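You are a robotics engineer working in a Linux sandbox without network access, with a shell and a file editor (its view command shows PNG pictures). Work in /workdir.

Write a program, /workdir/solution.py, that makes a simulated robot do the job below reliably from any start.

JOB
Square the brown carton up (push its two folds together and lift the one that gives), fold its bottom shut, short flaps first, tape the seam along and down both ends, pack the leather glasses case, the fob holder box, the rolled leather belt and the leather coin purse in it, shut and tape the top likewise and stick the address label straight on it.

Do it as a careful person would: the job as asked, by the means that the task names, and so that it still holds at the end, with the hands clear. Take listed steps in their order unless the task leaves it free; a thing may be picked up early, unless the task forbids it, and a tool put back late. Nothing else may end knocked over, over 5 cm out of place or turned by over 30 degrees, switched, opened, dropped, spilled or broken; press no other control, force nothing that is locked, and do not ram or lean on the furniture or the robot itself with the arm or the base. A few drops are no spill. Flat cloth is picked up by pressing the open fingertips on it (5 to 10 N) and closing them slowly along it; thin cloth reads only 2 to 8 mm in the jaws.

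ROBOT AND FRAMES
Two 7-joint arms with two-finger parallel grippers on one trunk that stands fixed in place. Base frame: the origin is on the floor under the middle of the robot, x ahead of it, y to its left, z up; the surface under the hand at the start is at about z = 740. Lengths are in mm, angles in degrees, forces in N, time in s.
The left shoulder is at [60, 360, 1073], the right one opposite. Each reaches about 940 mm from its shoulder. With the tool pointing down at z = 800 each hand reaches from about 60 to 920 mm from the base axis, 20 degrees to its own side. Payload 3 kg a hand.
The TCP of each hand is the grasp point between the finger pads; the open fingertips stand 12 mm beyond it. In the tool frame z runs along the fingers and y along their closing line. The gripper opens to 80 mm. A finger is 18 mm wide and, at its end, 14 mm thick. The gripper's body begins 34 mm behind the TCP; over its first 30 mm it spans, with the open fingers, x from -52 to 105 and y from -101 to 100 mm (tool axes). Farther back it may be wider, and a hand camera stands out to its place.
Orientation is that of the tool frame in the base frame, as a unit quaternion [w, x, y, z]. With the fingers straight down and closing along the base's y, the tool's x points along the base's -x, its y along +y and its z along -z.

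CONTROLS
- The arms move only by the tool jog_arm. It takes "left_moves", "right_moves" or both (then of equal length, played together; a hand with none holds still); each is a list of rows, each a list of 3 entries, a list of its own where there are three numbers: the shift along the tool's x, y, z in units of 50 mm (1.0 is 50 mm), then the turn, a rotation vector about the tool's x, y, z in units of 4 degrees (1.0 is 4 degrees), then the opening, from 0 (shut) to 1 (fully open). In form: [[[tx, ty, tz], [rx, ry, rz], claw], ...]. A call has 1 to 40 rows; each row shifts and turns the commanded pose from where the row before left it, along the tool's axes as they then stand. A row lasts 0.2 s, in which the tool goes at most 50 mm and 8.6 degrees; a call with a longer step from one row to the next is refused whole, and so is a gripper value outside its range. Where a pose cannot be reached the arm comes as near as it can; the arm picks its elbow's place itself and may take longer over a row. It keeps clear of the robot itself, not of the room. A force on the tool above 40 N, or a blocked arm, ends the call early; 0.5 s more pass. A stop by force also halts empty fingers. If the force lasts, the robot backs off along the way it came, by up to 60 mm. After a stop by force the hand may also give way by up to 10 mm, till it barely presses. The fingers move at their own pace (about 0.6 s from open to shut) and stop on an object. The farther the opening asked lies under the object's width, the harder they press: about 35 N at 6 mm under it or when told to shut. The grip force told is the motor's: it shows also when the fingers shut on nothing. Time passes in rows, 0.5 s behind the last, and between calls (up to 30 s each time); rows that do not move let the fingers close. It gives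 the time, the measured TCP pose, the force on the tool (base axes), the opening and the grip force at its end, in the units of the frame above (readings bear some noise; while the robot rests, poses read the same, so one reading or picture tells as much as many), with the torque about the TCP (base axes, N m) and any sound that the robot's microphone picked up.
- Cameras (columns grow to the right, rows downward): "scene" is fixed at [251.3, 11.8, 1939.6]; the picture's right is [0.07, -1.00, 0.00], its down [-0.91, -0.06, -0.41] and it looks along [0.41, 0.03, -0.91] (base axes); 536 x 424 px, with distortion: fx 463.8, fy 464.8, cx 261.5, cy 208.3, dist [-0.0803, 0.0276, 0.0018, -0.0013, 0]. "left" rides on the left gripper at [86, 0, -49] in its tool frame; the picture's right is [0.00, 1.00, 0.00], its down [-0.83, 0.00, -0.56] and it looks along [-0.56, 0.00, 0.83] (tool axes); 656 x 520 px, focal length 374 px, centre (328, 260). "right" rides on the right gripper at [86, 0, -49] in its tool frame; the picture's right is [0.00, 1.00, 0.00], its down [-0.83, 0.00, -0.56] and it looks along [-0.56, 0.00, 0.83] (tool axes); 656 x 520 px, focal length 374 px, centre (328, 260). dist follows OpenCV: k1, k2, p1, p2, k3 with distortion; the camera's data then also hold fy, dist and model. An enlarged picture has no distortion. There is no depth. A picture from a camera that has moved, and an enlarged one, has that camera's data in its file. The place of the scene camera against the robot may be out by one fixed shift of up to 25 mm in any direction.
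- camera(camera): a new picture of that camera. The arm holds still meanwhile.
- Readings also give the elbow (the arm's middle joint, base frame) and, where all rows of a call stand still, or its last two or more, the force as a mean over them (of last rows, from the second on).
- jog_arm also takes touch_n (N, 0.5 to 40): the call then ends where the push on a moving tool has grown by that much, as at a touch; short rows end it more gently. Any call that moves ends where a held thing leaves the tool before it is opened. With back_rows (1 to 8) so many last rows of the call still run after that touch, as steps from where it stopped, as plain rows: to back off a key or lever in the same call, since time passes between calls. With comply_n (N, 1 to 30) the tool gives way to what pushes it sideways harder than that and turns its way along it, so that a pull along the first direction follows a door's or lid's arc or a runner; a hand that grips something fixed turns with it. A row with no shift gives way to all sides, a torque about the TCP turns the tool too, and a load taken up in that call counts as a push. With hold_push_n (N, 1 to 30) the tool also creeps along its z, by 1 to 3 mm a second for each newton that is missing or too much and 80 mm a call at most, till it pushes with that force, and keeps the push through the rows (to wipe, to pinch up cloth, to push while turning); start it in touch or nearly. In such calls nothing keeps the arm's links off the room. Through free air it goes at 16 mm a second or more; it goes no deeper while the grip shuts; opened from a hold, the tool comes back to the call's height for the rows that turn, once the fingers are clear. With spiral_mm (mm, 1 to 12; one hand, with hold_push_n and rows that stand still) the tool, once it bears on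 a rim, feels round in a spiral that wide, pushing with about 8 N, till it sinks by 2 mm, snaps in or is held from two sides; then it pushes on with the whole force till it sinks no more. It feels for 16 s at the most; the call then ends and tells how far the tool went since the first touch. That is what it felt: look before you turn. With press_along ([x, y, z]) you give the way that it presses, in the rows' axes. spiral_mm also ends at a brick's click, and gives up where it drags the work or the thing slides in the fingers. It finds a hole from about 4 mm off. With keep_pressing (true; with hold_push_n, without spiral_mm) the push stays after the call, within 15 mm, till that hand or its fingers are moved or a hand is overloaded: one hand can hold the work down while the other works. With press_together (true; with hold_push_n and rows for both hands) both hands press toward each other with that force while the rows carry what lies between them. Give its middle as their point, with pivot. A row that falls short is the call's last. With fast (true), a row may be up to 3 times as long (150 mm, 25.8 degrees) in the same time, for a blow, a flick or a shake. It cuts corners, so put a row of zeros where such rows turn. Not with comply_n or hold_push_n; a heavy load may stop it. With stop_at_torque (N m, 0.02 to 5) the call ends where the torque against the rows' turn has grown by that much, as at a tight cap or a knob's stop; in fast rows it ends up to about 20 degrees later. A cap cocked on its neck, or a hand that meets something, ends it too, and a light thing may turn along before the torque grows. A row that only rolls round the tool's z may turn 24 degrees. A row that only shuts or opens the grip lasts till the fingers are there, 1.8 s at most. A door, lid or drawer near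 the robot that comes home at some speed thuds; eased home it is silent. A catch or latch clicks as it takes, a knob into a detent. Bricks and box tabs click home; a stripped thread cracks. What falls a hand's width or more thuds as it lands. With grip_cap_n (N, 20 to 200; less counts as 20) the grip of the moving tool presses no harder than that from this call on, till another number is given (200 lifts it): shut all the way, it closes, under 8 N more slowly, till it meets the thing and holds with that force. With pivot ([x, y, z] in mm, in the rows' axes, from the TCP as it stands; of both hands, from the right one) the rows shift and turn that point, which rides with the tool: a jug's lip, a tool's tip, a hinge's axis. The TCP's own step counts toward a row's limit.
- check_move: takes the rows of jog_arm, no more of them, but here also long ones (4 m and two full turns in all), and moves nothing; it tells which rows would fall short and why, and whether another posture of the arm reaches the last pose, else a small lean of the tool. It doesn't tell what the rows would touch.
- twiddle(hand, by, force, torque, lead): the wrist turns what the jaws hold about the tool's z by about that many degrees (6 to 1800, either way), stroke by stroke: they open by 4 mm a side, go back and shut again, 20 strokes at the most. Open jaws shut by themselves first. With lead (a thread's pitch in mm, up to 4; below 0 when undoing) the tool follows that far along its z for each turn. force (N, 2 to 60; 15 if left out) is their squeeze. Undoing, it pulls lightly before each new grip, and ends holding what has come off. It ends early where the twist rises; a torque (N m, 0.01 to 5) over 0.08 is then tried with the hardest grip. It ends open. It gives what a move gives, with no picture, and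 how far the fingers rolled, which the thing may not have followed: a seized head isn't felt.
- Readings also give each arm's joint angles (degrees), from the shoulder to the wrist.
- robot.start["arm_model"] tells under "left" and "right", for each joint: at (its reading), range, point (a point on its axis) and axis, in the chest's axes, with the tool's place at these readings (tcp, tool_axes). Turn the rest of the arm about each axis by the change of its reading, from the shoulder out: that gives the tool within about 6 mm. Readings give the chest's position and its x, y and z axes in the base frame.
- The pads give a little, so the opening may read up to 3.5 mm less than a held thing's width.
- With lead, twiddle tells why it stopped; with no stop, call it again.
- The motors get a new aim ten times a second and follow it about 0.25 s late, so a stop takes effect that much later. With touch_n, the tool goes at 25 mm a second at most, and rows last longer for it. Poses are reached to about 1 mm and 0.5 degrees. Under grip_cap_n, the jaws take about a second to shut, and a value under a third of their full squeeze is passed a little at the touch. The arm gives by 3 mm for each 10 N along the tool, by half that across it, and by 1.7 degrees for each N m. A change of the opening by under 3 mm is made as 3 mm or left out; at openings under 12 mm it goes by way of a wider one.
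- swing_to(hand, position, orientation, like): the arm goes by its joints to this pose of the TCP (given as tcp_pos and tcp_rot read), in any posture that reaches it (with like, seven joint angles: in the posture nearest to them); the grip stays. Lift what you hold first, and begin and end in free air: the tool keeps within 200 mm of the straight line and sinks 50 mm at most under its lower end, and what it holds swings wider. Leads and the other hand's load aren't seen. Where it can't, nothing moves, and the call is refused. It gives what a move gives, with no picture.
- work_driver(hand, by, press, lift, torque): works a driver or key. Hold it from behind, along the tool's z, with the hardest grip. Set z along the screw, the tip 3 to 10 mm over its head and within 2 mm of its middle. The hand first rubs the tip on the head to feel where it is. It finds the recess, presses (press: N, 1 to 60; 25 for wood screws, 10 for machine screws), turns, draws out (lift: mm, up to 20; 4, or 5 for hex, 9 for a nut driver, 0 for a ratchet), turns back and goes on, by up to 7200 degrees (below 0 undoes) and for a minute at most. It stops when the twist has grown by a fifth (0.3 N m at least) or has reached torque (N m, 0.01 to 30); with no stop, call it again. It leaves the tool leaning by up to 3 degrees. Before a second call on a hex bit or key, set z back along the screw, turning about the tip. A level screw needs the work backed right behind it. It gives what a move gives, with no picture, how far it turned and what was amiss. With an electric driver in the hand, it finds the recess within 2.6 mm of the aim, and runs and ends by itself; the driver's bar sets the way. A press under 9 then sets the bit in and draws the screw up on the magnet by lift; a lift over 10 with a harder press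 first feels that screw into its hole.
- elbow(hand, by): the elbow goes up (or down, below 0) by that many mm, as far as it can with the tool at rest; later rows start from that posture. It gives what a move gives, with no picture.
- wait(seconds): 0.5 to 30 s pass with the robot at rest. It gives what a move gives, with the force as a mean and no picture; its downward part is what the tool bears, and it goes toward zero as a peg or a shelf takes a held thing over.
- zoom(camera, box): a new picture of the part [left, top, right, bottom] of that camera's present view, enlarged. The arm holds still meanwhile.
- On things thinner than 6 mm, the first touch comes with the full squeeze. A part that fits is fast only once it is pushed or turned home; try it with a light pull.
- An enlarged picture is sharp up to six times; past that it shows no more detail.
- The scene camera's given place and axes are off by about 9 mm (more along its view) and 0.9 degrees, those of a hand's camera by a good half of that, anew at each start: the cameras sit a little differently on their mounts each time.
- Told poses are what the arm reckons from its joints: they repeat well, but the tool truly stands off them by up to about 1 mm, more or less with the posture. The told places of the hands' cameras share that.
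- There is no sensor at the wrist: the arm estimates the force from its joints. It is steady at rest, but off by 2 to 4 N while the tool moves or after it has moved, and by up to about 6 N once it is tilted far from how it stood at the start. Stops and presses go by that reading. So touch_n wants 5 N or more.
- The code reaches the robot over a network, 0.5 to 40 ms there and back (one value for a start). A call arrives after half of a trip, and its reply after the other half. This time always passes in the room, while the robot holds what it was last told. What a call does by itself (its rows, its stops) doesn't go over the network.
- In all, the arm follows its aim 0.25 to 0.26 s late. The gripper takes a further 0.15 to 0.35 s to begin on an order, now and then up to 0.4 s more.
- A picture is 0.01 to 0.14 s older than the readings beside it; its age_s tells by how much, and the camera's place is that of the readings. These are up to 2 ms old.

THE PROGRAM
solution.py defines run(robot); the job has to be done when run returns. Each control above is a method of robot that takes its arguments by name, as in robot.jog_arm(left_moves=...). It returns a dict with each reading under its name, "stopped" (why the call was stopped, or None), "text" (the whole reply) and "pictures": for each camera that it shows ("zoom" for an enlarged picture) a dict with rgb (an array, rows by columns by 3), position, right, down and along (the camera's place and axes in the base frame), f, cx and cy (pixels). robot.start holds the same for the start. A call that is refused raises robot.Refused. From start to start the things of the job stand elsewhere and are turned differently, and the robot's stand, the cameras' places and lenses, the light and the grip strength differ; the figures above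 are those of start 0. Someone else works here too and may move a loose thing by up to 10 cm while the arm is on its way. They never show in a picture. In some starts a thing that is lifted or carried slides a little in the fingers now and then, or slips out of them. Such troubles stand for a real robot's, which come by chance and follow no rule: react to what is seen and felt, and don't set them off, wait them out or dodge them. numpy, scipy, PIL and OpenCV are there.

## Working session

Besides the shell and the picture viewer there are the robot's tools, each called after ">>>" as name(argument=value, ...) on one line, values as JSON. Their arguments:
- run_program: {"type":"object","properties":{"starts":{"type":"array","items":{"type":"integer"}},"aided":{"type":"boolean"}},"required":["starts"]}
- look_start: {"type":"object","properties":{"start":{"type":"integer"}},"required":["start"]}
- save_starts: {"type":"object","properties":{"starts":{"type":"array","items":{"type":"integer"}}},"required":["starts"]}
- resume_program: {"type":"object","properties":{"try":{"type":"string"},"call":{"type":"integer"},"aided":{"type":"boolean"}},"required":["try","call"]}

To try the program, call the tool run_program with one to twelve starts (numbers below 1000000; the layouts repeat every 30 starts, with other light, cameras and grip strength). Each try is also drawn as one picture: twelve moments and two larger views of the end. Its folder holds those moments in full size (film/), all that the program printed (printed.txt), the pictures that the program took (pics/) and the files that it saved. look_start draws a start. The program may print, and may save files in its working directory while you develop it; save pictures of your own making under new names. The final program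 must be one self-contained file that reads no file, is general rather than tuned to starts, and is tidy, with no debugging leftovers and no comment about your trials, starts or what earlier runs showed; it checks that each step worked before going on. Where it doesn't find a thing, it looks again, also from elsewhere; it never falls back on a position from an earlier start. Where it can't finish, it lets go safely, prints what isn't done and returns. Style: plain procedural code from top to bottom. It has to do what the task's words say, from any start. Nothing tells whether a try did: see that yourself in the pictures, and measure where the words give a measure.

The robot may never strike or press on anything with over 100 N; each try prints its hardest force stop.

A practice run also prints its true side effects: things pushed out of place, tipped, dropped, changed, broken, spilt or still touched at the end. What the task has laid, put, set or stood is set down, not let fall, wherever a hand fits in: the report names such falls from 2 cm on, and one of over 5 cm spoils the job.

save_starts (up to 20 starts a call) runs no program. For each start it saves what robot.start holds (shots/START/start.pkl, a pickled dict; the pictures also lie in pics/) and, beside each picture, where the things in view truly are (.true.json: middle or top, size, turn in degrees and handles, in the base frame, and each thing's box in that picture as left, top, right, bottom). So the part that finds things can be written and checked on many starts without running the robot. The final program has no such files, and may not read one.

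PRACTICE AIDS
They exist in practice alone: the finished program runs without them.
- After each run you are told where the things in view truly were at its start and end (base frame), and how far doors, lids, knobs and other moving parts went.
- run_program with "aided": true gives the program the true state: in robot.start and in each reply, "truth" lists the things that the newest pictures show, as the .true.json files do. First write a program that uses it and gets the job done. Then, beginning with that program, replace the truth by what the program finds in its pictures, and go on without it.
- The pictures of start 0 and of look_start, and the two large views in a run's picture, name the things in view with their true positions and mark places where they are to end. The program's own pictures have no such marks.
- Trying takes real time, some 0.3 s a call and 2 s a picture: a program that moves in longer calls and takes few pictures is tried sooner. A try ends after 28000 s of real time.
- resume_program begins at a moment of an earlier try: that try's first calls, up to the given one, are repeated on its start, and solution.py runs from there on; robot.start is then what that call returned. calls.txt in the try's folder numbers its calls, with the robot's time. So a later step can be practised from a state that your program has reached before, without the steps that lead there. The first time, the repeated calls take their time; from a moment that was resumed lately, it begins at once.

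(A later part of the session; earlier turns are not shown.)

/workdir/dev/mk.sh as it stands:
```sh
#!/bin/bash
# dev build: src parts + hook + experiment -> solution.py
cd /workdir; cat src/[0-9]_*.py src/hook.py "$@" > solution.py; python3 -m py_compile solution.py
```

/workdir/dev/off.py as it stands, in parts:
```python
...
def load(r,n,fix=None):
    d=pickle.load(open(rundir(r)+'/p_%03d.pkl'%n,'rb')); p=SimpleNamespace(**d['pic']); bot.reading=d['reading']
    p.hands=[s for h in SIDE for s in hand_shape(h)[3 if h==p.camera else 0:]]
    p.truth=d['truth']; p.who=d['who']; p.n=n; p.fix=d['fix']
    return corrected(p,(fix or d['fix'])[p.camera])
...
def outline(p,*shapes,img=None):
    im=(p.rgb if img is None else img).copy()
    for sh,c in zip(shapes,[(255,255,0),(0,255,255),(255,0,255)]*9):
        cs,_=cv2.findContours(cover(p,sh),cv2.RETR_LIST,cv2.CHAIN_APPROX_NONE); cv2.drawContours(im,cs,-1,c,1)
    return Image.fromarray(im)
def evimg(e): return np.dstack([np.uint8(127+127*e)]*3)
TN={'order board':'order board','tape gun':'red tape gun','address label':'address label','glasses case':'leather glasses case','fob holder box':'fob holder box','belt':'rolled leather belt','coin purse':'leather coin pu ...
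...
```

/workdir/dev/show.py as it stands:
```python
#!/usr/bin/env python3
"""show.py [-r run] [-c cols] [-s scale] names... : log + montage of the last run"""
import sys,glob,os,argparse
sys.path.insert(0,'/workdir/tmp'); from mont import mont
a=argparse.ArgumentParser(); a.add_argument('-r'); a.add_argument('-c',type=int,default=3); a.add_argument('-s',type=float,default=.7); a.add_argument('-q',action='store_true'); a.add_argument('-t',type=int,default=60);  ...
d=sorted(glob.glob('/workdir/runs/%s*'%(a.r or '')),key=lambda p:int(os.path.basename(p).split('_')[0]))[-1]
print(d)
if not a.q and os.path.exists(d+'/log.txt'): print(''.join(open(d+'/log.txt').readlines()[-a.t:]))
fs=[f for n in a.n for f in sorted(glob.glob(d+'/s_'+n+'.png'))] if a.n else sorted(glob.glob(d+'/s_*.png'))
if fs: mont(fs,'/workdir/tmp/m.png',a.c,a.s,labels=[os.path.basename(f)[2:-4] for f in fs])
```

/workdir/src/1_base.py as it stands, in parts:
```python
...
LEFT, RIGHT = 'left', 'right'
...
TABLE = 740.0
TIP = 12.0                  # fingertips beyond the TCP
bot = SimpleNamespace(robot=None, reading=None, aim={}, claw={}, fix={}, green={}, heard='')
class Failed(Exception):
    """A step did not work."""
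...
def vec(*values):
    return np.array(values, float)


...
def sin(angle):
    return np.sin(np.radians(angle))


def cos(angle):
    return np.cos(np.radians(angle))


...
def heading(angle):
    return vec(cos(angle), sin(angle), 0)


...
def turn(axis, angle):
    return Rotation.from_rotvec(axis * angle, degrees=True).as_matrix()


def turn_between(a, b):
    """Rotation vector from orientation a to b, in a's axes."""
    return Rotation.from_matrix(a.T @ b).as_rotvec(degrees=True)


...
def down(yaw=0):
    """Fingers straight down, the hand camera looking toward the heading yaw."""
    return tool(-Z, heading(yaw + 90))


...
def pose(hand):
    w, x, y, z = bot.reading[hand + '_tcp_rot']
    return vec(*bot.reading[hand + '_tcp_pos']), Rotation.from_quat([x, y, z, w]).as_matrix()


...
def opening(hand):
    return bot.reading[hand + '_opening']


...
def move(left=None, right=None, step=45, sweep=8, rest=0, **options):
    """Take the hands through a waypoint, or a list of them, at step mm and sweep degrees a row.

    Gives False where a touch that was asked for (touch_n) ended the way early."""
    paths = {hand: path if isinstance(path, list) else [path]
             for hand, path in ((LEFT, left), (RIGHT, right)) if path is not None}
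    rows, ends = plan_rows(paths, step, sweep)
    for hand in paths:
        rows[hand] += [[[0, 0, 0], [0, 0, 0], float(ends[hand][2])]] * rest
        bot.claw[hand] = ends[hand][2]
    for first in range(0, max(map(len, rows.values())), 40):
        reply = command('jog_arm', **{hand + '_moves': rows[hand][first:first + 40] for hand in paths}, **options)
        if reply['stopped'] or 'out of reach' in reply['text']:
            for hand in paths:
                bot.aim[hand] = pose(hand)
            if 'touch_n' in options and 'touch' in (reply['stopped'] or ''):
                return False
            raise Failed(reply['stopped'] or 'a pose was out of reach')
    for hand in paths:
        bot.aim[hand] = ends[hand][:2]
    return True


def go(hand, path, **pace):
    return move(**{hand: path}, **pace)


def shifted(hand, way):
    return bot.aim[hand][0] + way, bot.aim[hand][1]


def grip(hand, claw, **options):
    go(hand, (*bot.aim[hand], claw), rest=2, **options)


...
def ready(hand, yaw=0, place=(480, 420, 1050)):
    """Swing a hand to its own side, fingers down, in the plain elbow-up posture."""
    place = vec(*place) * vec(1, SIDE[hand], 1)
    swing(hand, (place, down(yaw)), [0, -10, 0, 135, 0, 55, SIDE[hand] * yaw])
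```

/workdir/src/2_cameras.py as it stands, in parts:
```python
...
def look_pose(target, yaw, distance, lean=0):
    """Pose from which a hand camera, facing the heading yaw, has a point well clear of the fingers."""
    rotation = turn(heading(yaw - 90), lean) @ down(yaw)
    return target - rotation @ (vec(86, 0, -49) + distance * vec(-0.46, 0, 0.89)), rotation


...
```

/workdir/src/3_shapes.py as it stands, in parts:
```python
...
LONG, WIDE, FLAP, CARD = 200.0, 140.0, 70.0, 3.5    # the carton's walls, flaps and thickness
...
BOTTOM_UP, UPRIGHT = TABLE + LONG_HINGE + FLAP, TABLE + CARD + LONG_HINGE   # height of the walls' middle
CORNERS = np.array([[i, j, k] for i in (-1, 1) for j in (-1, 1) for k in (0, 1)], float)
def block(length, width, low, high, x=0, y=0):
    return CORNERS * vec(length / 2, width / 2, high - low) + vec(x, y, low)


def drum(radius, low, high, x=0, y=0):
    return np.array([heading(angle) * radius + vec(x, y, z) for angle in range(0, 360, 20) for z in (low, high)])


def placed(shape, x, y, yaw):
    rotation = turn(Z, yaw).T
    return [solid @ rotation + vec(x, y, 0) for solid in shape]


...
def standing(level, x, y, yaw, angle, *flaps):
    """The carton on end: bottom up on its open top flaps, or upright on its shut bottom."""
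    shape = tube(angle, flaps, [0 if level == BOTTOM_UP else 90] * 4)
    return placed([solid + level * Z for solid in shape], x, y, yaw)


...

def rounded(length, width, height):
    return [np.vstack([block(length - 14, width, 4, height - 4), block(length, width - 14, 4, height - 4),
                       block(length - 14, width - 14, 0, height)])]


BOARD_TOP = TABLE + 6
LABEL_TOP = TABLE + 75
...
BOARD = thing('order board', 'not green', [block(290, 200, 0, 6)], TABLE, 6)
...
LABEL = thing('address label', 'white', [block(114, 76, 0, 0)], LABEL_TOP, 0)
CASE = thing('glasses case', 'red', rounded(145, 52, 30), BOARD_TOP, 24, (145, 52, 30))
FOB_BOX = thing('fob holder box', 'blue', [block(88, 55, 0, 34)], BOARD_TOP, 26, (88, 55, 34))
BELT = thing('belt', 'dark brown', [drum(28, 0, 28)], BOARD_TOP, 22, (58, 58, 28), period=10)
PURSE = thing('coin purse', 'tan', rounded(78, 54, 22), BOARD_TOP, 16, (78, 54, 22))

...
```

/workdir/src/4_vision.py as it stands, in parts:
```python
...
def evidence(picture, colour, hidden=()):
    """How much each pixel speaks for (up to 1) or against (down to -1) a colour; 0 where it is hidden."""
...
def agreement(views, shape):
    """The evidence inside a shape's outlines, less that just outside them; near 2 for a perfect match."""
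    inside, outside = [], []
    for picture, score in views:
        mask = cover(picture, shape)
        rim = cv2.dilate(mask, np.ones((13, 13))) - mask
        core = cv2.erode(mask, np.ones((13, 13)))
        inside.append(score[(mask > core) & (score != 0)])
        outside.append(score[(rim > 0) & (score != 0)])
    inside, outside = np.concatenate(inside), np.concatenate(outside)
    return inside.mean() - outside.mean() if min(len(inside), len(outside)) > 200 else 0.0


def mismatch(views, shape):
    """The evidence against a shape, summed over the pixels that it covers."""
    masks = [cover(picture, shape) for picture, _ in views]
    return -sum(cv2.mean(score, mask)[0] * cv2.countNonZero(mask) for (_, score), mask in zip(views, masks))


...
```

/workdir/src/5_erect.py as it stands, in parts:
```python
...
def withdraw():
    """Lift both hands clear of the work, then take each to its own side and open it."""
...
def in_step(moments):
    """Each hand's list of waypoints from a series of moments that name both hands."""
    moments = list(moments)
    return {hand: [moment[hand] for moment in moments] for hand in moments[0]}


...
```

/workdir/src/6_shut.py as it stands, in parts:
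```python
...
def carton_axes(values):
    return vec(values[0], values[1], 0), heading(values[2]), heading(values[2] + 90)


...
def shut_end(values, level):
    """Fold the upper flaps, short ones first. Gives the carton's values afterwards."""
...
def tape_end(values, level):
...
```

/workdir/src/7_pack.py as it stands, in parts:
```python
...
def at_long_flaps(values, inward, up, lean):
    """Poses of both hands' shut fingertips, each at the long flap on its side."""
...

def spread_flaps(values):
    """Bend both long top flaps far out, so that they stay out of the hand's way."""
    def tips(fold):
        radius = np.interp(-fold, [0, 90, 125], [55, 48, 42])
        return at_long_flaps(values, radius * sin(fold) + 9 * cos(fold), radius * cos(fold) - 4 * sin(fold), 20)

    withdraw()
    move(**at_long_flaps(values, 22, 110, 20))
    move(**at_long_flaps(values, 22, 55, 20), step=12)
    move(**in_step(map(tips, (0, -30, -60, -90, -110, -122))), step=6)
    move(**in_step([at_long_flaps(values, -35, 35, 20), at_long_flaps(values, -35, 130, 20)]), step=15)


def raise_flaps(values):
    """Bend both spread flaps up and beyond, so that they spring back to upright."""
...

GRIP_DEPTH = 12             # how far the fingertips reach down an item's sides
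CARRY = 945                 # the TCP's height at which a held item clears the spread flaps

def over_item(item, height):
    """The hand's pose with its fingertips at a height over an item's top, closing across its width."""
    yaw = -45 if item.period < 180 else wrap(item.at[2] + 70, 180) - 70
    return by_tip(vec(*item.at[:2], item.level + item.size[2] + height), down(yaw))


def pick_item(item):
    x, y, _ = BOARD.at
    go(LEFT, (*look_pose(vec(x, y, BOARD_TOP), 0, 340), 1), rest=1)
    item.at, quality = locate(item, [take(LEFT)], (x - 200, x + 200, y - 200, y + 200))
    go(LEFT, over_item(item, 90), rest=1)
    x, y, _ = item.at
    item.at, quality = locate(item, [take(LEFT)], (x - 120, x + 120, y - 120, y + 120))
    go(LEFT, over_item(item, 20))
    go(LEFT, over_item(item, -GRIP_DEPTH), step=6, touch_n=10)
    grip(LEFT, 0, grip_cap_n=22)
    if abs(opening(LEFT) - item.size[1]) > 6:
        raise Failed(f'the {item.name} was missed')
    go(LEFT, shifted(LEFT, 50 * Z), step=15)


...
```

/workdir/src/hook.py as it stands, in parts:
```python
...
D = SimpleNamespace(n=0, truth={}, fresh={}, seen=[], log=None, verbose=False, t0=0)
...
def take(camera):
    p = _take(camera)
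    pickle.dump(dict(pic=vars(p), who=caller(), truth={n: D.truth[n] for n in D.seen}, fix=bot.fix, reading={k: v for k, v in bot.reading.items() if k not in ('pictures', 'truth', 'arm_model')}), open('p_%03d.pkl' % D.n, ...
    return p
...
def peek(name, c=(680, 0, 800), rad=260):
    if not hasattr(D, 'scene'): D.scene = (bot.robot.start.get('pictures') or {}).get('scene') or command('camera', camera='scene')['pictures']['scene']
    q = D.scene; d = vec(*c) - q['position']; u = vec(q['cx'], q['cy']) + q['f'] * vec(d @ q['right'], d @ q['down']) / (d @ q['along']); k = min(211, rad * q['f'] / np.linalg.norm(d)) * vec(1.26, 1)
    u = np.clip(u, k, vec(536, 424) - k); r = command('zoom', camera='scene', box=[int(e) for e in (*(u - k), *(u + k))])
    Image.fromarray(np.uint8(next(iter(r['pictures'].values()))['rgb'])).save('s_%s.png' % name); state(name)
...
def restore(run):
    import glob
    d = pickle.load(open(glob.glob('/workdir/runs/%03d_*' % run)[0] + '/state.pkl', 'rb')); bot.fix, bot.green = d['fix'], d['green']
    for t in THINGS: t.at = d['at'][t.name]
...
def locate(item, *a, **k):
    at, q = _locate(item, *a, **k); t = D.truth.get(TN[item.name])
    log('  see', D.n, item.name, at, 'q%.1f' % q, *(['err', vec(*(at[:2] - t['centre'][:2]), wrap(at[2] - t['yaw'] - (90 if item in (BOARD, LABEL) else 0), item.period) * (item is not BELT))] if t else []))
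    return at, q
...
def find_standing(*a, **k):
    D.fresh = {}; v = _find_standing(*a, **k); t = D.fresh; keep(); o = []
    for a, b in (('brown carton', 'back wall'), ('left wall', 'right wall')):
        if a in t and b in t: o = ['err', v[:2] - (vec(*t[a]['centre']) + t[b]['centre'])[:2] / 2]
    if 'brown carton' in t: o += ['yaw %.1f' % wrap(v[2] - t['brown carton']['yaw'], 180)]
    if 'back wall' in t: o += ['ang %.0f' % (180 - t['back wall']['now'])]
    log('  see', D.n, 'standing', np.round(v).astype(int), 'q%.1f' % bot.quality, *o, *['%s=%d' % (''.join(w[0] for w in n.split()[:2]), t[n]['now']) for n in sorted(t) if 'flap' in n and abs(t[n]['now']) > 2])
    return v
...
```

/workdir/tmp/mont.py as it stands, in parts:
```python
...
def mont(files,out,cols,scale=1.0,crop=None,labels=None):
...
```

View /workdir/tmp/m.png

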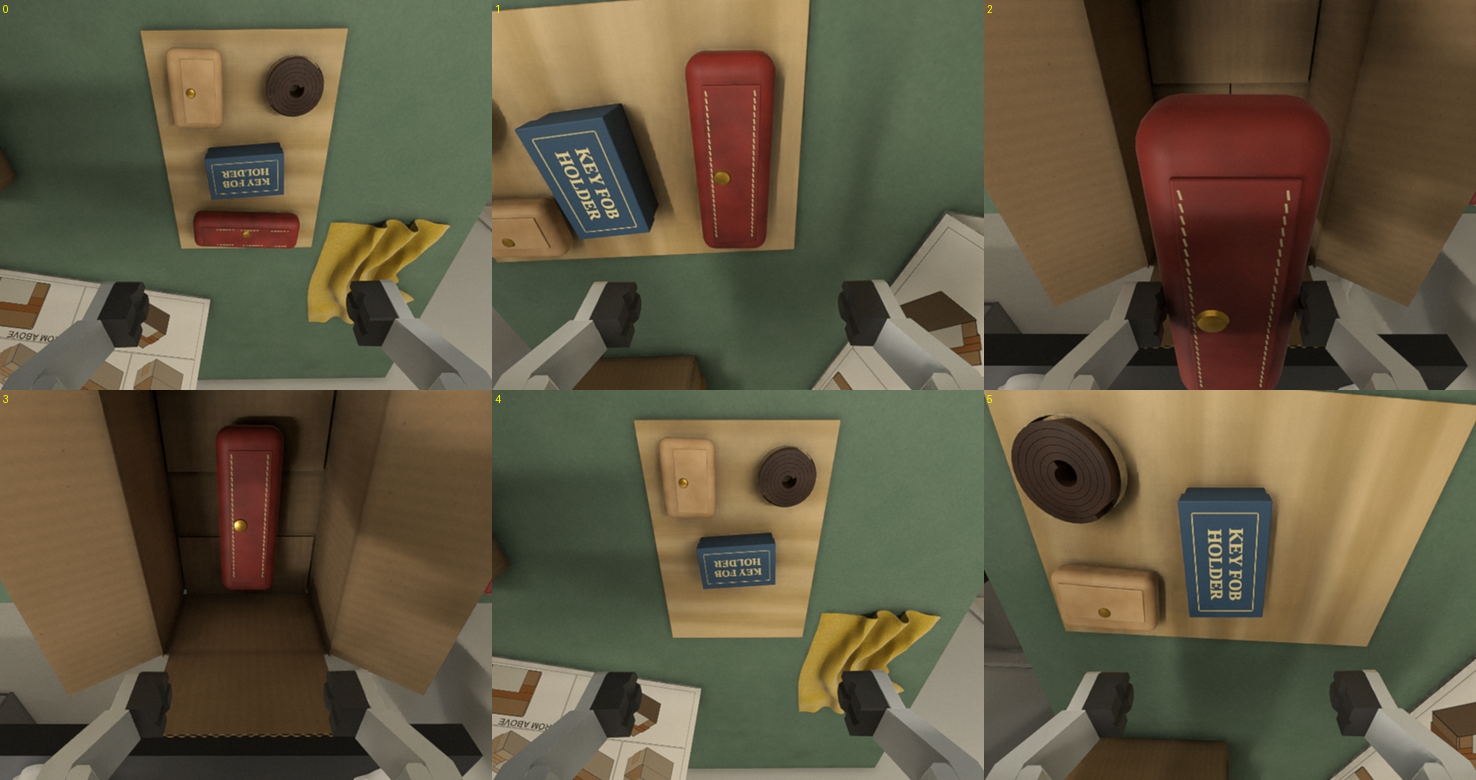

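```bash
cd /workdir
python3 - <<'E'
s=open('src/1_base.py').read()
s=s.replace("""if 'touch_n' in options and 'touch' in (reply['stopped'] or ''):""","""if 'as much as was asked' in (reply['stopped'] or ''):""")
s=s.replace('''def grip(hand''','''def back_off(hand, way):
    """Leave a touch, and take up the hand's aim from where it then rests."""
    go(hand, shifted(hand, way), step=15, rest=1)
    bot.aim[hand] = pose(hand)


def grip(hand''')
open('src/1_base.py','w').write(s)
s=open('src/7_pack.py').read()
a=s.index('def pick_item')
s=s[:a]+'''def see_item(item, around, reach, hidden):
    """Take a picture, and place an item that lies within reach of a point. Tells whether it was seen."""
    x, y = around[:2]
    picture = take(LEFT)
    for _ in range(2):
        at, quality = locate(item, [picture], (x - reach, x + reach, y - reach, y + reach), hidden)
        on_board = abs((at - BOARD.at) * vec(1, 1, 0) @ turn(Z, BOARD.at[2]))[:2] < (145, 100)
        level, item.level = item.level, BOARD_TOP if on_board.all() else TABLE
        if level == item.level:
            break
    if quality > 0.7:
        item.at = at
    return quality > 0.7


def pick_item(item, hidden):
    """Find an item, follow it while the hand comes down, and lift it. Tells whether that worked."""
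    for target, yaw in (BOARD.at[:2], 0), ((700, 200), -30), ((740, 450), 20), (BOARD.at[:2], -90):
        go(LEFT, (*look_pose(vec(*target, BOARD_TOP), yaw, 350), 1), rest=1)
        if see_item(item, target, 220, hidden):
            break
    else:
        raise Failed(f'the {item.name} was not found')
    for height in 90, 20, 20:
        aimed = item.at
        go(LEFT, over_item(item, height), rest=1)
        if not see_item(item, aimed, 60, hidden):
            break
        if height == 20 and np.linalg.norm((item.at - aimed)[:2]) < 4:
            if go(LEFT, over_item(item, -GRIP_DEPTH), step=6, touch_n=10):
                grip(LEFT, 0, grip_cap_n=22)
                if holds(item):
                    go(LEFT, shifted(LEFT, 50 * Z), step=15, rest=1)
                    return holds(item)
                grip(LEFT, 1)
            break
    back_off(LEFT, 60 * Z)
    return False


def holds(item):
    return abs(opening(LEFT) - item.size[1]) < 6


def lower_item(item, values, along, floor):
    """Take the held item down into the carton as far as the hand fits, and let go of it there."""
    middle, seam, _ = carton_axes(values)
    rotation = down(values[2] - 180 * (along < 0))      # the camera has room only toward the middle

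    def at(height):
        return middle + along * seam + height * Z, rotation

    place, held = bot.aim[LEFT]
    half_way = held @ turn(turn_between(held, rotation), 0.5)
    go(LEFT, [(vec(min(place[0], 760), place[1] - 30, CARRY), half_way), at(CARRY)], step=30)
    take(LEFT)
    lowest = max(floor + item.size[2] - GRIP_DEPTH + TIP - 1, 805)
    go(LEFT, at(lowest + 30), step=15)
    go(LEFT, at(lowest), step=5, rest=1)
    grip(LEFT, (item.size[1] + 9) / 80)
    go(LEFT, at(CARRY), step=15)
    take(LEFT)


def pack(values):
    floor = TABLE + 2 * CARD + 1
    carton = standing(UPRIGHT, *values)
    for item, along, below in (CASE, -7, 0), (FOB_BOX, -45, 30), (BELT, 38, 30), (PURSE, 42, 58):
        if not any(pick_item(item, carton) for _ in range(5)):
            raise Failed(f'the {item.name} could not be picked up')
        lower_item(item, values, along, floor + below)


'''
open('src/7_pack.py','w').write(s)
E
cat > dev/x3.py <<'E'
def main():
    restore(70); D.verbose=True
    v=vec(649,-36,0,90,-57,1,-58,0)
    pack(v); peek('packed')
    v=find_standing(UPRIGHT,v)
    raise_flaps(v); v=find_standing(UPRIGHT,vec(*v[:4],0,0,0,0))
    v=shut_end(v,UPRIGHT); peek('shut')
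    v=tape_end(v,UPRIGHT); peek('taped')
E
dev/mk.sh dev/x3.py
```

```text
(no output)
```

>>> resume_program(try="070_start4", call=255, aided=true)

```text
start 4: the program ran to its end; ended at 484 s after 37 calls; force stops 0; side effects: none; picture: runs/071_start4/film.png
truly, at the start (base frame, mm): brown carton middle [712.0, 93.0, 742.0], turned -81.0 degrees; leather glasses case middle [825.0, 335.0, 761.0], turned -93.0 degrees; brown carton inside top [670.0, 86.0, 813.0], turned -81.0 degrees; fob holder box middle [730.0, 335.0, 763.0], turned -86.0 degrees; rolled leather belt middle [635.0, 385.0, 760.0], turned 120.0 degrees; leather coin purse middle [638.0, 285.0, 757.0], turned -2.0 degrees; address label middle [773.0, -411.0, 815.0], turned -112.0 degrees; brown carton back bottom flap middle [650.0, -58.0, 751.0], turned to 0.0 degrees (shut 90.0, open 0.0); brown carton right bottom flap middle [659.0, -88.0, 744.0], turned to -0.0 degrees (shut 90.0, open 0.0); brown carton back wall middle [733.0, -46.0, 751.0], turned to 178.0 degrees (shut 90.0, open 0.0); red tape gun middle [725.0, -253.0, 769.0], turned 3.0 degrees; brown carton front bottom flap middle [629.0, 80.0, 742.0], turned to 0.0 degrees (shut 90.0, open 0.0); brown carton left bottom flap middle [628.0, 110.0, 748.0], turned to 0.0 degrees (shut 90.0, open 0.0); brown carton back top flap middle [816.0, -33.0, 751.0], turned to 0.0 degrees (shut 90.0, open 0.0); brown carton left wall middle [707.0, 122.0, 748.0], turned to 2.0 degrees (shut 90.0, open 0.0)
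truly, at the end (base frame, mm): brown carton middle [648.0, 37.0, 790.0], turned 0.0 degrees; leather glasses case middle [825.0, 335.0, 761.0], turned -93.0 degrees; fob holder box middle [730.0, 335.0, 763.0], turned -86.0 degrees; rolled leather belt middle [635.0, 385.0, 760.0], turned 120.0 degrees; leather coin purse middle [638.0, 285.0, 757.0], turned -2.0 degrees; address label middle [773.0, -411.0, 815.0], turned -112.0 degrees; order board middle [730.0, 335.0, 743.0], turned -90.0 degrees; yellow duster middle [941.0, 534.0, 750.0], its own corners [[1082.0, 457.0, 741.0], [1017.0, 642.0, 741.0], [838.0, 636.0, 743.0], [831.0, 459.0, 741.0]], 58% lying open; carton leaflet middle [1044.0, 41.0, 873.0], turned -105.0 degrees; brown carton right top flap middle [751.0, -34.0, 870.0], turned to 0.1 degrees (shut 90.0, open 0.0); brown carton back top flap middle [650.0, -136.0, 858.0], turned to -55.6 degrees (shut 90.0, open 0.0); brown carton right wall middle [751.0, -35.0, 790.0], turned to 89.9 degrees (shut 90.0, open 0.0); label feeder middle [797.0, -421.0, 777.0], turned -112.0 degrees; red tape gun middle [727.0, -254.0, 769.0], turned 3.0 degrees; brown carton left top flap middle [547.0, -36.0, 870.0], turned to 0.0 degrees (shut 90.0, open 0.0); brown carton back wall middle [649.0, -107.0, 790.0], turned to 90.1 degrees (shut 90.0, open 0.0)
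truly, parts that move: brown carton back bottom flap turns from 90 (shut) to 0 (open) degrees: 0 at the start, 0 to 90.3 on the way, 90.2 at the end; brown carton right bottom flap turns from 90 (shut) to 0 (open) degrees: -0 at the start, -0 to 90 on the way, 89.9 at the end; brown carton back wall turns from 90 (shut) to 0 (open) degrees: 178 at the start, 90.1 to 178 on the way, 90.1 at the end; brown carton front bottom flap turns from 90 (shut) to 0 (open) degrees: 0 at the start, 0 to 90.3 on the way, 90.2 at the end; brown carton left bottom flap turns from 90 (shut) to 0 (open) degrees: 0 at the start, 0 to 90 on the way, 89.9 at the end; brown carton back top flap turns from 90 (shut) to 0 (open) degrees: 0 at the start, -110.8 to 0.6 on the way, -55.6 at the end; brown carton left wall turns from 90 (shut) to 0 (open) degrees: 2 at the start, 2 to 89.9 on the way, 89.9 at the end; brown carton right wall turns from 90 (shut) to 0 (open) degrees: 89.9 at the start, 89.9 to 89.9 on the way, 89.9 at the end
```

```bash
cd /workdir; python3 dev/show.py -t 170 -s .8| cut -c1-130 | grep -v "withdraw\|pick_item"
```

```text
/workdir/runs/071_start4
  see 2 glasses case [828.9 335.7  86.1] q1.0 err [ 3.9  0.7 -0.9]
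  see 4 glasses case [825.5 334.1  87.7] q1.0 err [ 0.5 -0.9  0.7]
  see 6 glasses case [825.8 334.1  87.4] q0.6 err [ 0.8 -0.9  0.4]
7 back_off:163 l (825 334 868) e(-0 0 -0) F(1 1 -0) o80 
  see 9 glasses case [828.8 335.1  87.1] q1.0 err [3.8 0.1 0.1]
  see 11 glasses case [824.8 334.4  86.8] q1.0 err [-0.2 -0.6 -0.2]
  see 13 glasses case [825.2 334.1  87.4] q0.5 err [ 0.2 -0.9  0.4]
14 back_off:163 l (825 334 867) e(0 -1 -1) F(1 2 -1) o80 
  see 16 glasses case [828.5 335.2  86.8] q1.0 err [ 3.5  0.2 -0.2]
  see 18 glasses case [825.3 334.6  87.1] q1.0 err [ 0.3 -0.4  0.1]
  see 20 glasses case [825.5 334.3  87.6] q0.6 err [ 0.5 -0.7  0.6]
21 back_off:163 l (825 335 867) e(-1 0 -1) F(-1 -1 -2) o80 
  see 23 glasses case [828.8 333.7  86.8] q1.0 err [ 3.8 -1.3 -0.2]
  see 25 glasses case [824.8 334.4  86.5] q1.0 err [-0.2 -0.6 -0.5]
  see 27 glasses case [825.5 334.1  87.4] q0.6 err [ 0.5 -0.9  0.4]
28 back_off:163 l (825 334 868) e(0 -0 -0) F(1 -1 -0) o80 
  see 30 glasses case [829.1 335.4  87. ] q1.0 err [ 4.1  0.4 -0. ]
  see 32 glasses case [825.  334.   87.2] q1.0 err [ 0.  -1.   0.2]
  see 34 glasses case [826.  334.2  87.7] q0.7 err [ 1.  -0.8  0.7]
35 back_off:163 l (825 335 868) e(-0 1 -0) F(-2 1 -2) o80 
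FAILED the glasses case could not be picked up
  ## 37 fail @648,37,790 y0.0 t90 btf=-55 bw=90
real s 39 robot s 484 calls 37
```

```bash
cd /workdir; cat > tmp/v5.py <<'E'
exec(open('/workdir/dev/off.py').read())
BOARD.at=vec(730,335,0)
def rb(l,w,h,r,rv=None):
    rv=rv or r
    dirs=[heading(a)*cos(e)*r+Z*sin(e)*rv for a in (0,45,90) for e in (0,45,90)]
    return [np.vstack([(CORNERS*vec(1,1,2)-Z)*(vec(l/2-r,w/2-r,h/2-rv)+d)+Z*h/2 for d in dirs])]
P=[load(71,n) for n in (2,4,6)]+[load(70,n) for n in (51,53)]
ims=[]
for it,mk,v in (CASE,rb,(145,52,30,10)),(PURSE,rb,(78,54,22,8)),(FOB_BOX,lambda l,w,h:[block(l,w,0,h)],(88,55,34)),(BELT,lambda r,h:[drum(r,0,h)],(28,28)):
    data=[(p,evidence(p,it.colour),p.truth[TN[it.name]]) for p in P if TN[it.name] in p.truth]
    def sh(v,t): return placed([s+BOARD_TOP*Z for s in mk(*v)],t['centre'][0],t['centre'][1]-.8,t['yaw'])
    def cost(v): return sum(mismatch([(p,e)],sh(v,t))*(np.linalg.norm(p.place-t['centre'])/200)**2 for p,e,t in data)
    v=vec(*v); res=minimize(cost,v,method='Nelder-Mead',options=dict(initial_simplex=v+np.vstack([0*v,2*np.eye(len(v))]),xatol=.05,fatol=1e9,maxfev=300)); print(it.name,res.x,[round(agreement([(p,e)],sh(res.x,t)),2) for p,e,t in data])
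    for p,e,t in (data[0],data[2] if it is CASE else data[-1]): ims.append(outline(p,sh(res.x,t),img=evimg(e)))
mont(ims,'tmp/m.png',4,.58)
E
python3 tmp/v5.py
```

```text
glasses case [147.9  53.   27.6  14.5] [np.float32(1.69), np.float32(1.65), np.float32(1.31), 0.0, np.float32(0.0)]
coin purse [76.9 55.8 21.   9.8] [np.float32(1.38), np.float32(1.04), np.float32(0.43), np.float32(1.24), np.float32(1.2)]
fob holder box [85.4 49.4 35.4] [np.float32(1.68), np.float32(1.26), np.float32(0.94), np.float32(1.7), np.float32(1.03)]
belt [25.2 29.3] [np.float32(1.6), 0.0, 0.0, np.float32(1.57), np.float32(0.87)]
```

View /workdir/tmp/m.png

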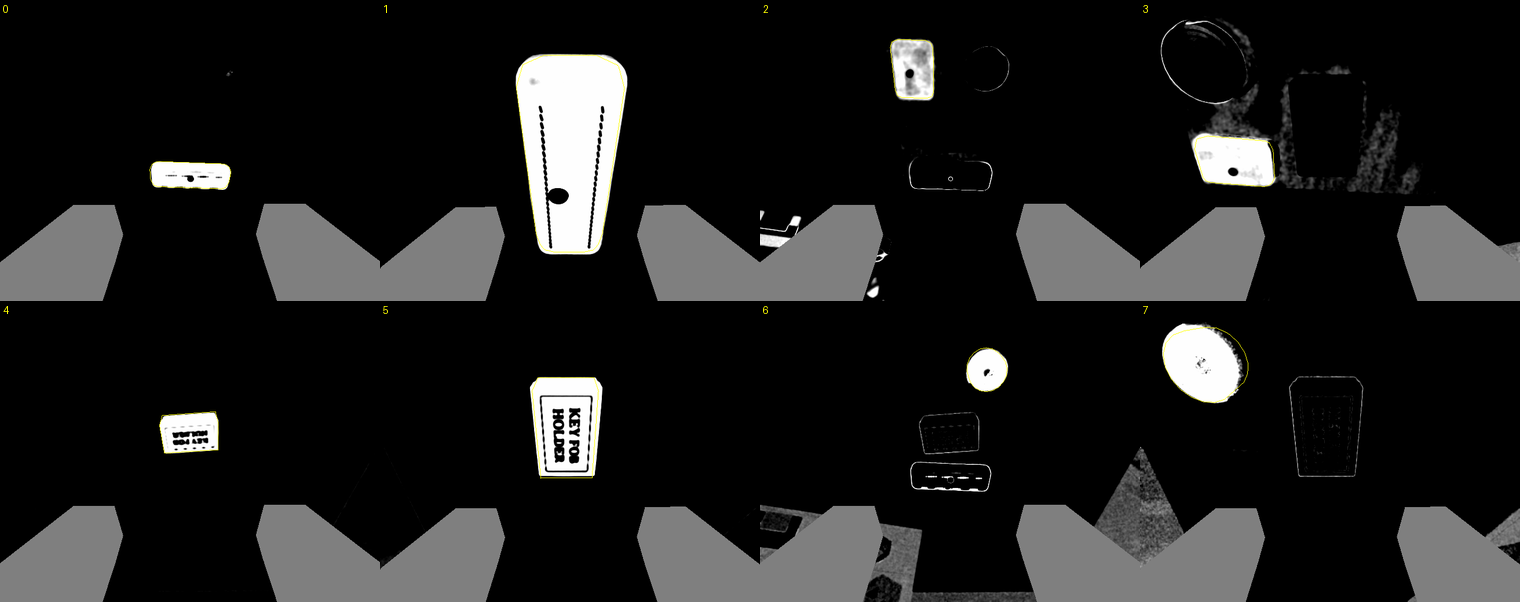

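```bash
cd /workdir; python3 - <<'E'
s=open('src/3_shapes.py').read()
a=s.index('def rounded'); b=s.index('BOARD_TOP =')
s=s[:a]+'''def rounded(length, width, height, radius):
    bulges = [radius * (heading(a) * cos(b) + Z * sin(b)) for a in (0, 45, 90) for b in (0, 45, 90)]
    halves = [vec(length, width, height) / 2 - radius + bulge for bulge in bulges]
    return [np.vstack([block(2 * x, 2 * y, height / 2 - z, height / 2 + z) for x, y, z in halves])]


'''+s[b:]
s=s.replace("rounded(145, 52, 30)","rounded(146, 53, 29, 14)").replace("rounded(78, 54, 22)","rounded(78, 55, 22, 10)")
s=s.replace("[block(88, 55, 0, 34)]","[block(84, 51, 0, 24), block(88, 55, 24, 34)]").replace("[drum(28, 0, 28)], BOARD_TOP, 22","[drum(27.5, 23, 28)], BOARD_TOP, 27")
open('src/3_shapes.py','w').write(s)
s=open('src/4_vision.py').read()
s=s.replace("""        rim = cv2.dilate(mask, np.ones((13, 13))) - mask
        core = cv2.erode(mask, np.ones((13, 13)))
""","""        reach = int(max(6, 5 * picture.f / max(80, np.linalg.norm(shape[0].mean(0) - picture.place))))
        rim = cv2.dilate(mask, np.ones((2 * reach + 1,) * 2)) - mask
        core = cv2.erode(mask, np.ones((2 * reach + 1,) * 2))
""")
open('src/4_vision.py','w').write(s)
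E
dev/mk.sh dev/x3.py
```

```text
(no output)
```

>>> resume_program(try="070_start4", call=255, aided=true)

```text
start 4: the program ran to its end; ended at 592 s after 94 calls; force stops 1, the hardest at 51 N; side effects: carton left top is still touched; carton right top is still touched; picture: runs/072_start4/film.png
truly, at the start (base frame, mm): brown carton middle [712.0, 93.0, 742.0], turned -81.0 degrees; leather glasses case middle [825.0, 335.0, 761.0], turned -93.0 degrees; brown carton inside top [670.0, 86.0, 813.0], turned -81.0 degrees; fob holder box middle [730.0, 335.0, 763.0], turned -86.0 degrees; rolled leather belt middle [635.0, 385.0, 760.0], turned 120.0 degrees; leather coin purse middle [638.0, 285.0, 757.0], turned -2.0 degrees; address label middle [773.0, -411.0, 815.0], turned -112.0 degrees; brown carton back bottom flap middle [650.0, -58.0, 751.0], turned to 0.0 degrees (shut 90.0, open 0.0); brown carton right bottom flap middle [659.0, -88.0, 744.0], turned to -0.0 degrees (shut 90.0, open 0.0); brown carton back wall middle [733.0, -46.0, 751.0], turned to 178.0 degrees (shut 90.0, open 0.0); red tape gun middle [725.0, -253.0, 769.0], turned 3.0 degrees; brown carton front bottom flap middle [629.0, 80.0, 742.0], turned to 0.0 degrees (shut 90.0, open 0.0); brown carton left bottom flap middle [628.0, 110.0, 748.0], turned to 0.0 degrees (shut 90.0, open 0.0); brown carton back top flap middle [816.0, -33.0, 751.0], turned to 0.0 degrees (shut 90.0, open 0.0); brown carton left wall middle [707.0, 122.0, 748.0], turned to 2.0 degrees (shut 90.0, open 0.0)
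truly, at the end (base frame, mm): brown carton middle [651.0, 32.0, 790.0], turned 0.0 degrees; leather glasses case middle [643.0, -44.0, 762.0], turned 180.0 degrees; fob holder box middle [605.0, -41.0, 794.0], turned 180.0 degrees; rolled leather belt middle [689.0, -43.0, 791.0], turned 165.0 degrees; leather coin purse middle [691.0, -42.0, 816.0], turned 0.0 degrees; address label middle [773.0, -411.0, 815.0], turned -112.0 degrees; brown carton left top flap middle [550.0, -39.0, 870.0], turned to 2.6 degrees (shut 90.0, open 0.0); brown carton right top flap middle [750.0, -40.0, 870.0], turned to 2.6 degrees (shut 90.0, open 0.0); brown carton left wall middle [548.0, -39.0, 790.0], turned to 89.9 degrees (shut 90.0, open 0.0); brown carton right wall middle [752.0, -40.0, 790.0], turned to 89.9 degrees (shut 90.0, open 0.0); brown carton back top flap middle [650.0, -107.0, 873.0], turned to 6.6 degrees (shut 90.0, open 0.0); brown carton front top flap middle [650.0, 28.0, 873.0], turned to 6.7 degrees (shut 90.0, open 0.0); brown carton left bottom flap middle [584.0, -39.0, 746.0], turned to 89.8 degrees (shut 90.0, open 0.0); brown carton right bottom flap middle [716.0, -40.0, 746.0], turned to 89.8 degrees (shut 90.0, open 0.0); brown carton back wall middle [650.0, -111.0, 790.0], turned to 90.1 degrees (shut 90.0, open 0.0); brown carton back bottom flap middle [650.0, -76.0, 742.0], turned to 90.1 degrees (shut 90.0, open 0.0)
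truly, parts that move: brown carton back bottom flap turns from 90 (shut) to 0 (open) degrees: 0 at the start, 0 to 90.2 on the way, 90.1 at the end; brown carton right bottom flap turns from 90 (shut) to 0 (open) degrees: -0 at the start, -0 to 89.9 on the way, 89.8 at the end; brown carton back wall turns from 90 (shut) to 0 (open) degrees: 178 at the start, 90.1 to 178 on the way, 90.1 at the end; brown carton front bottom flap turns from 90 (shut) to 0 (open) degrees: 0 at the start, 0 to 90.2 on the way, 90.1 at the end; brown carton left bottom flap turns from 90 (shut) to 0 (open) degrees: 0 at the start, 0 to 89.9 on the way, 89.8 at the end; brown carton back top flap turns from 90 (shut) to 0 (open) degrees: 0 at the start, -74.1 to 39.9 on the way, 6.6 at the end; brown carton left wall turns from 90 (shut) to 0 (open) degrees: 2 at the start, 2 to 89.9 on the way, 89.9 at the end; brown carton left top flap turns from 90 (shut) to 0 (open) degrees: 0 at the start, 0 to 2.6 on the way, 2.6 at the end
```

```bash
cd /workdir; python3 dev/show.py -t 170 -s .8| cut -c1-130 | grep -v "withdraw\|pick_item"
```

```text
/workdir/runs/072_start4
  see 2 glasses case [825.3 334.6  86.8] q1.7 err [ 0.3 -0.4 -0.2]
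  see 4 glasses case [825.1 335.1  86.9] q1.8 err [ 0.1  0.1 -0.1]
  see 6 glasses case [825.1 335.6  86.8] q1.8 err [ 0.1  0.6 -0.2]
10 lower_item:1039 l (643 -36 946) e(1 -0 1) F(-1 3 -2) o52 
12 lower_item:1042 l (643 -37 836) e(1 -1 1) F(1 1 0) o52 
13 lower_item:1043 l (644 -39 812) e(2 -3 7) F(1 -0 9) o52 
14 lower_item:1044 l (644 -39 815) e(2 -3 10) F(-1 0 1) o61 
15 lower_item:1045 l (643 -37 945) e(1 -1 0) F(1 -1 -2) o61 
  see 18 fob holder box [731.7 335.1 -85.8] q1.5 err [1.7 0.1 0.2]
  see 20 fob holder box [730.1 335.8 -86.2] q1.7 err [ 0.1  0.8 -0.2]
  see 22 fob holder box [777.  302.4 -86.5] q1.8 err [-1.   1.4  0.5]
  see 24 fob holder box [789.9 293.3 -87. ] q1.7 err [-0.1  0.3  0. ]
25 back_off:163 l (777 304 872) e(-0 1 0) F(0 0 -0) o80 
  see 27 fob holder box [791.  292.7 -87.7] q1.5 err [ 1.  -0.3 -0.7]
  see 29 fob holder box [789.9 292.9 -87.6] q1.8 err [-0.1 -0.1 -0.6]
  see 31 fob holder box [789.7 293.4 -87.2] q1.8 err [-0.3  0.4 -0.2]
35 lower_item:1039 l (604 -36 946) e(0 0 0) F(1 1 -0) o53 
37 lower_item:1042 l (604 -37 841) e(-0 -1 0) F(-0 1 1) o53 
38 lower_item:1043 l (605 -37 815) e(1 -1 4) F(1 1 9) o53 
39 lower_item:1044 l (605 -37 817) e(1 -1 6) F(0 1 3) o64 
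40 lower_item:1045 l (604 -36 945) e(0 -0 0) F(0 1 1) o64 
  see 43 belt [634.5 383.9   0. ] q1.6 err [-0.5 -1.1  0. ]
  see 45 belt [633.8 385.7   0. ] q1.6 err [-1.2  0.7  0. ]
  see 47 belt [633.2 386.4   0. ] q1.5 err [-1.8  1.4  0. ]
51 lower_item:1039 l (687 -36 946) e(-0 -0 1) F(-1 0 -2) o57 
53 lower_item:1042 l (687 -37 836) e(-0 -1 1) F(1 1 1) o57 
54 lower_item:1043 l (688 -38 812) e(1 -2 7) F(2 1 10) o57 
55 lower_item:1044 l (688 -38 815) e(1 -2 10) F(1 1 3) o67 
56 lower_item:1045 l (687 -37 946) e(-0 -1 1) F(1 -1 -1) o67 
  see 59 coin purse [638.4 285.5  -2.5] q1.2 err [ 0.4  0.5 -0.5]
  see 61 coin purse [637.7 286.1  -2.8] q1.3 err [-0.3  1.1 -0.8]
  see 63 coin purse [637.4 286.1  -2.1] q1.6 err [-0.6  1.1 -0.1]
67 lower_item:1039 l (691 -37 947) e(-0 -1 2) F(-1 2 0) o48 
69 lower_item:1042 l (691 -37 858) e(-0 -1 1) F(-1 0 -1) o48 
70 lower_item:1043 l (692 -37 829) e(0 -1 2) F(1 2 2) o48 
71 lower_item:1044 l (691 -37 829) e(0 -1 2) F(0 2 0) o62 
72 lower_item:1045 l (691 -37 947) e(-0 -1 2) F(1 -1 -2) o62 
  ## 75 packed @650,37,790 y0.0 t90 bbf=90 btf=-55 bw=90 fbf=90 ftf=-56 rbf=89
  see 80 standing [651 -34   0  90 -57   1 -58   0] q1.7 err [0.4 0.5] yaw 0.0 ang 90 bb=90 bt=-55 fb=90 ft=-56 lb=89
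82 raise_flaps:970 l (631 130 862) e(1 -1 -0) F(-0 0 2) o14 
82 raise_flaps:970 r (671 -201 862) e(-0 -1 0) F(1 3 2) o0 
83 raise_flaps:971 l (631 11 893) e(0 -0 -0) F(1 3 -2) o0 
83 raise_flaps:971 r (671 -82 893) e(-0 -2 -1) F(-1 -2 1) o0 
84 raise_flaps:972 l (631 87 980) e(0 0 -0) F(-1 -0 -1) o0 
84 raise_flaps:972 r (671 -157 980) e(-0 -2 -0) F(1 1 2) o0 
  see 89 standing [650 -37   2  90   9   1   8   0] q1.6 err [ 0.1 -0.5] yaw -0.3 ang 90 bb=90 bt=6 fb=90 ft=6 lb=89
91 fold_short_flaps:760 l (478 -24 952) e(0 -0 -0) F(0 -1 0) o80 
91 fold_short_flaps:760 r (817 -52 965) e(1 -0 1) F(1 1 -0) o80 
92 fold_short_flaps:761 l (478 -24 908) e(0 0 1) F(1 0 -2) o80 
92 fold_short_flaps:761 r (817 -52 920) e(0 -0 1) F(-0 1 -0) o80 
  ! 93 ['stopped in row 9 (left hand): the force on the tool passed its limit at 51 N (the readings are from after the stop); the 
  FAIL fold_short_flaps:762 [ 30  16  10 128  11  27 -57] [ 17  48   6  75   4  41 -73] [496.  -23.7 902.1] [801.6 -58.5 915.2] F 
FAILED stopped in row 9 (left hand): the force on the tool passed its limit at 51 N (the readings are from after the stop); the co
  ## 94 fail @651,32,790 y0.0 t90 btf=6 bw=90 fbf=90 ftf=6 lbf=89 ltf=2 rbf=89 rtf=2
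real s 150 robot s 592 calls 94
```

```bash
cd /workdir
python3 - <<'E'
s=open('src/7_pack.py').read()
a=s.index('def spread_flaps'); b=s.index('GRIP_DEPTH =')
s=s[:a]+'''def spread_flaps(values, most):
    """Bend both long top flaps outward to an angle. Gives the carton's values afterwards."""
    def tips(fold):
        radius = np.interp(-fold, [0, 90, 125], [55, 48, 42])
        return at_long_flaps(values, radius * sin(fold) + 9 * cos(fold), radius * cos(fold) - 4 * sin(fold), 20)

    inside = 22 + FLAP * sin(max(0, values[4], values[6]))
    withdraw()
    move(**at_long_flaps(values, inside, 110, 20))
    move(**at_long_flaps(values, inside, 55, 20), step=12)
    move(**in_step(map(tips, np.linspace(0, most, 6))), step=6)
    move(**in_step([tips(most / 2), at_long_flaps(values, -15, 130, 20)]), step=15)
    return find_standing(UPRIGHT, vec(*values[:4], most / 2, values[5], most / 2, values[7]))


def raise_flaps(values, most):
    """Bend both spread flaps inward to an angle. Gives the carton's values afterwards."""
    def tips(fold):
        return at_long_flaps(values, 54 * sin(fold) - 11 * cos(fold), 54 * cos(fold) + 8 * sin(fold), 30)

    withdraw()
    move(**in_step([at_long_flaps(values, -92, 100, 30), at_long_flaps(values, -90, 12, 30)]), step=25)
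    move(**in_step(map(tips, np.linspace(-70, most, 6))), step=6)
    move(**in_step([tips(-20), at_long_flaps(values, -55, 60, 30), at_long_flaps(values, -55, 130, 30)]), step=12)
    return find_standing(UPRIGHT, vec(*values[:4], -8, values[5], -8, values[7]))


def stand_flaps(values):
    """Make both long flaps rest just outside upright, where the short ones pass between them."""
    most = 20
    for _ in range(6):
        folds = values[[4, 6]]
        if folds.max() > -1:
            values, most = spread_flaps(values, -55), most - 10
        elif folds.min() < -15:
            values = raise_flaps(values, most)
            most += max(0, -1.3 * (7 + values[[4, 6]].max()))
        else:
            return values
    raise Failed('the long flaps did not stay upright')


'''+s[b:]
s=s.replace('''GRIP_DEPTH = 12             # how far the fingertips reach down an item's sides
''','''GRIP_DEPTH = 14             # how far the fingertips reach down an item's sides
''')
s=s.replace("return abs(opening(LEFT) - item.size[1]) < 6","return -10 < opening(LEFT) - item.size[1] < 5")
s=s.replace('''        lower_item(item, values, along, floor + below)
''','''        lower_item(item, values, along, floor + below)
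    grip(LEFT, 1, grip_cap_n=200)
''')
open('src/7_pack.py','w').write(s)
E
cat > dev/x3.py <<'E'
def main():
    restore(72); D.verbose=True
    v=vec(651,-34,0,90,-57,1,-58,0)
    grip(LEFT, 1, grip_cap_n=200)
    v=stand_flaps(v)
    v=shut_end(v,UPRIGHT); peek('shut')
    v=tape_end(v,UPRIGHT); peek('taped')
E
dev/mk.sh dev/x3.py
```

```text
(no output)
```

>>> resume_program(try="072_start4", call=335, aided=true)

```text
start 4: the program ran to its end; ended at 679 s after 56 calls; force stops 1, the hardest at 49 N; side effects: carton back top is still touched; carton front top is still touched; tape gun is still touched; picture: runs/073_start4/film.png
truly, at the start (base frame, mm): brown carton middle [712.0, 93.0, 742.0], turned -81.0 degrees; leather glasses case middle [825.0, 335.0, 761.0], turned -93.0 degrees; brown carton inside top [670.0, 86.0, 813.0], turned -81.0 degrees; fob holder box middle [730.0, 335.0, 763.0], turned -86.0 degrees; rolled leather belt middle [635.0, 385.0, 760.0], turned 120.0 degrees; leather coin purse middle [638.0, 285.0, 757.0], turned -2.0 degrees; address label middle [773.0, -411.0, 815.0], turned -112.0 degrees; brown carton back bottom flap middle [650.0, -58.0, 751.0], turned to 0.0 degrees (shut 90.0, open 0.0); brown carton right bottom flap middle [659.0, -88.0, 744.0], turned to -0.0 degrees (shut 90.0, open 0.0); brown carton back wall middle [733.0, -46.0, 751.0], turned to 178.0 degrees (shut 90.0, open 0.0); red tape gun middle [725.0, -253.0, 769.0], turned 3.0 degrees; brown carton front bottom flap middle [629.0, 80.0, 742.0], turned to 0.0 degrees (shut 90.0, open 0.0); brown carton left bottom flap middle [628.0, 110.0, 748.0], turned to 0.0 degrees (shut 90.0, open 0.0); brown carton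 back top flap middle [816.0, -33.0, 751.0], turned to 0.0 degrees (shut 90.0, open 0.0); brown carton left wall middle [707.0, 122.0, 748.0], turned to 2.0 degrees (shut 90.0, open 0.0)
truly, at the end (base frame, mm): brown carton middle [661.0, 38.0, 790.0], turned -1.0 degrees; fob holder box middle [614.0, -35.0, 794.0], turned 179.0 degrees; leather coin purse middle [701.0, -37.0, 816.0], turned -1.0 degrees; address label middle [773.0, -411.0, 815.0], turned -112.0 degrees; red tape gun middle [765.0, -191.0, 1022.0], turned -1.0 degrees; brown carton left top flap middle [594.0, -33.0, 838.0], turned to 84.2 degrees (shut 90.0, open 0.0); brown carton back top flap middle [659.0, -88.0, 869.0], turned to 29.0 degrees (shut 90.0, open 0.0); brown carton front top flap middle [661.0, 20.0, 869.0], turned to 30.9 degrees (shut 90.0, open 0.0); brown carton left wall middle [558.0, -32.0, 790.0], turned to 89.9 degrees (shut 90.0, open 0.0); brown carton right top flap middle [726.0, -35.0, 838.0], turned to 84.2 degrees (shut 90.0, open 0.0); brown carton back wall middle [659.0, -106.0, 790.0], turned to 90.1 degrees (shut 90.0, open 0.0); brown carton back bottom flap middle [659.0, -70.0, 742.0], turned to 90.0 degrees (shut 90.0, open 0.0); label feeder middle [797.0, -421.0, 777.0], turned -112.0 degrees; order board middle [730.0, 335.0, 743.0], turned -90.0 degrees; carton leaflet middle [1044.0, 41.0, 873.0], turned -105.0 degrees
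truly, parts that move: brown carton back bottom flap turns from 90 (shut) to 0 (open) degrees: 0 at the start, 0 to 90.2 on the way, 90 at the end; brown carton right bottom flap turns from 90 (shut) to 0 (open) degrees: -0 at the start, -0 to 89.9 on the way, 89.7 at the end; brown carton back wall turns from 90 (shut) to 0 (open) degrees: 178 at the start, 90.1 to 178 on the way, 90.1 at the end; brown carton front bottom flap turns from 90 (shut) to 0 (open) degrees: 0 at the start, 0 to 90.2 on the way, 90 at the end; brown carton left bottom flap turns from 90 (shut) to 0 (open) degrees: 0 at the start, 0 to 89.9 on the way, 89.7 at the end; brown carton back top flap turns from 90 (shut) to 0 (open) degrees: 0 at the start, -74.1 to 90.1 on the way, 29 at the end; brown carton left wall turns from 90 (shut) to 0 (open) degrees: 2 at the start, 2 to 89.9 on the way, 89.9 at the end; brown carton left top flap turns from 90 (shut) to 0 (open) degrees: 0 at the start, 0 to 107.5 on the way, 84.2 at the end
```

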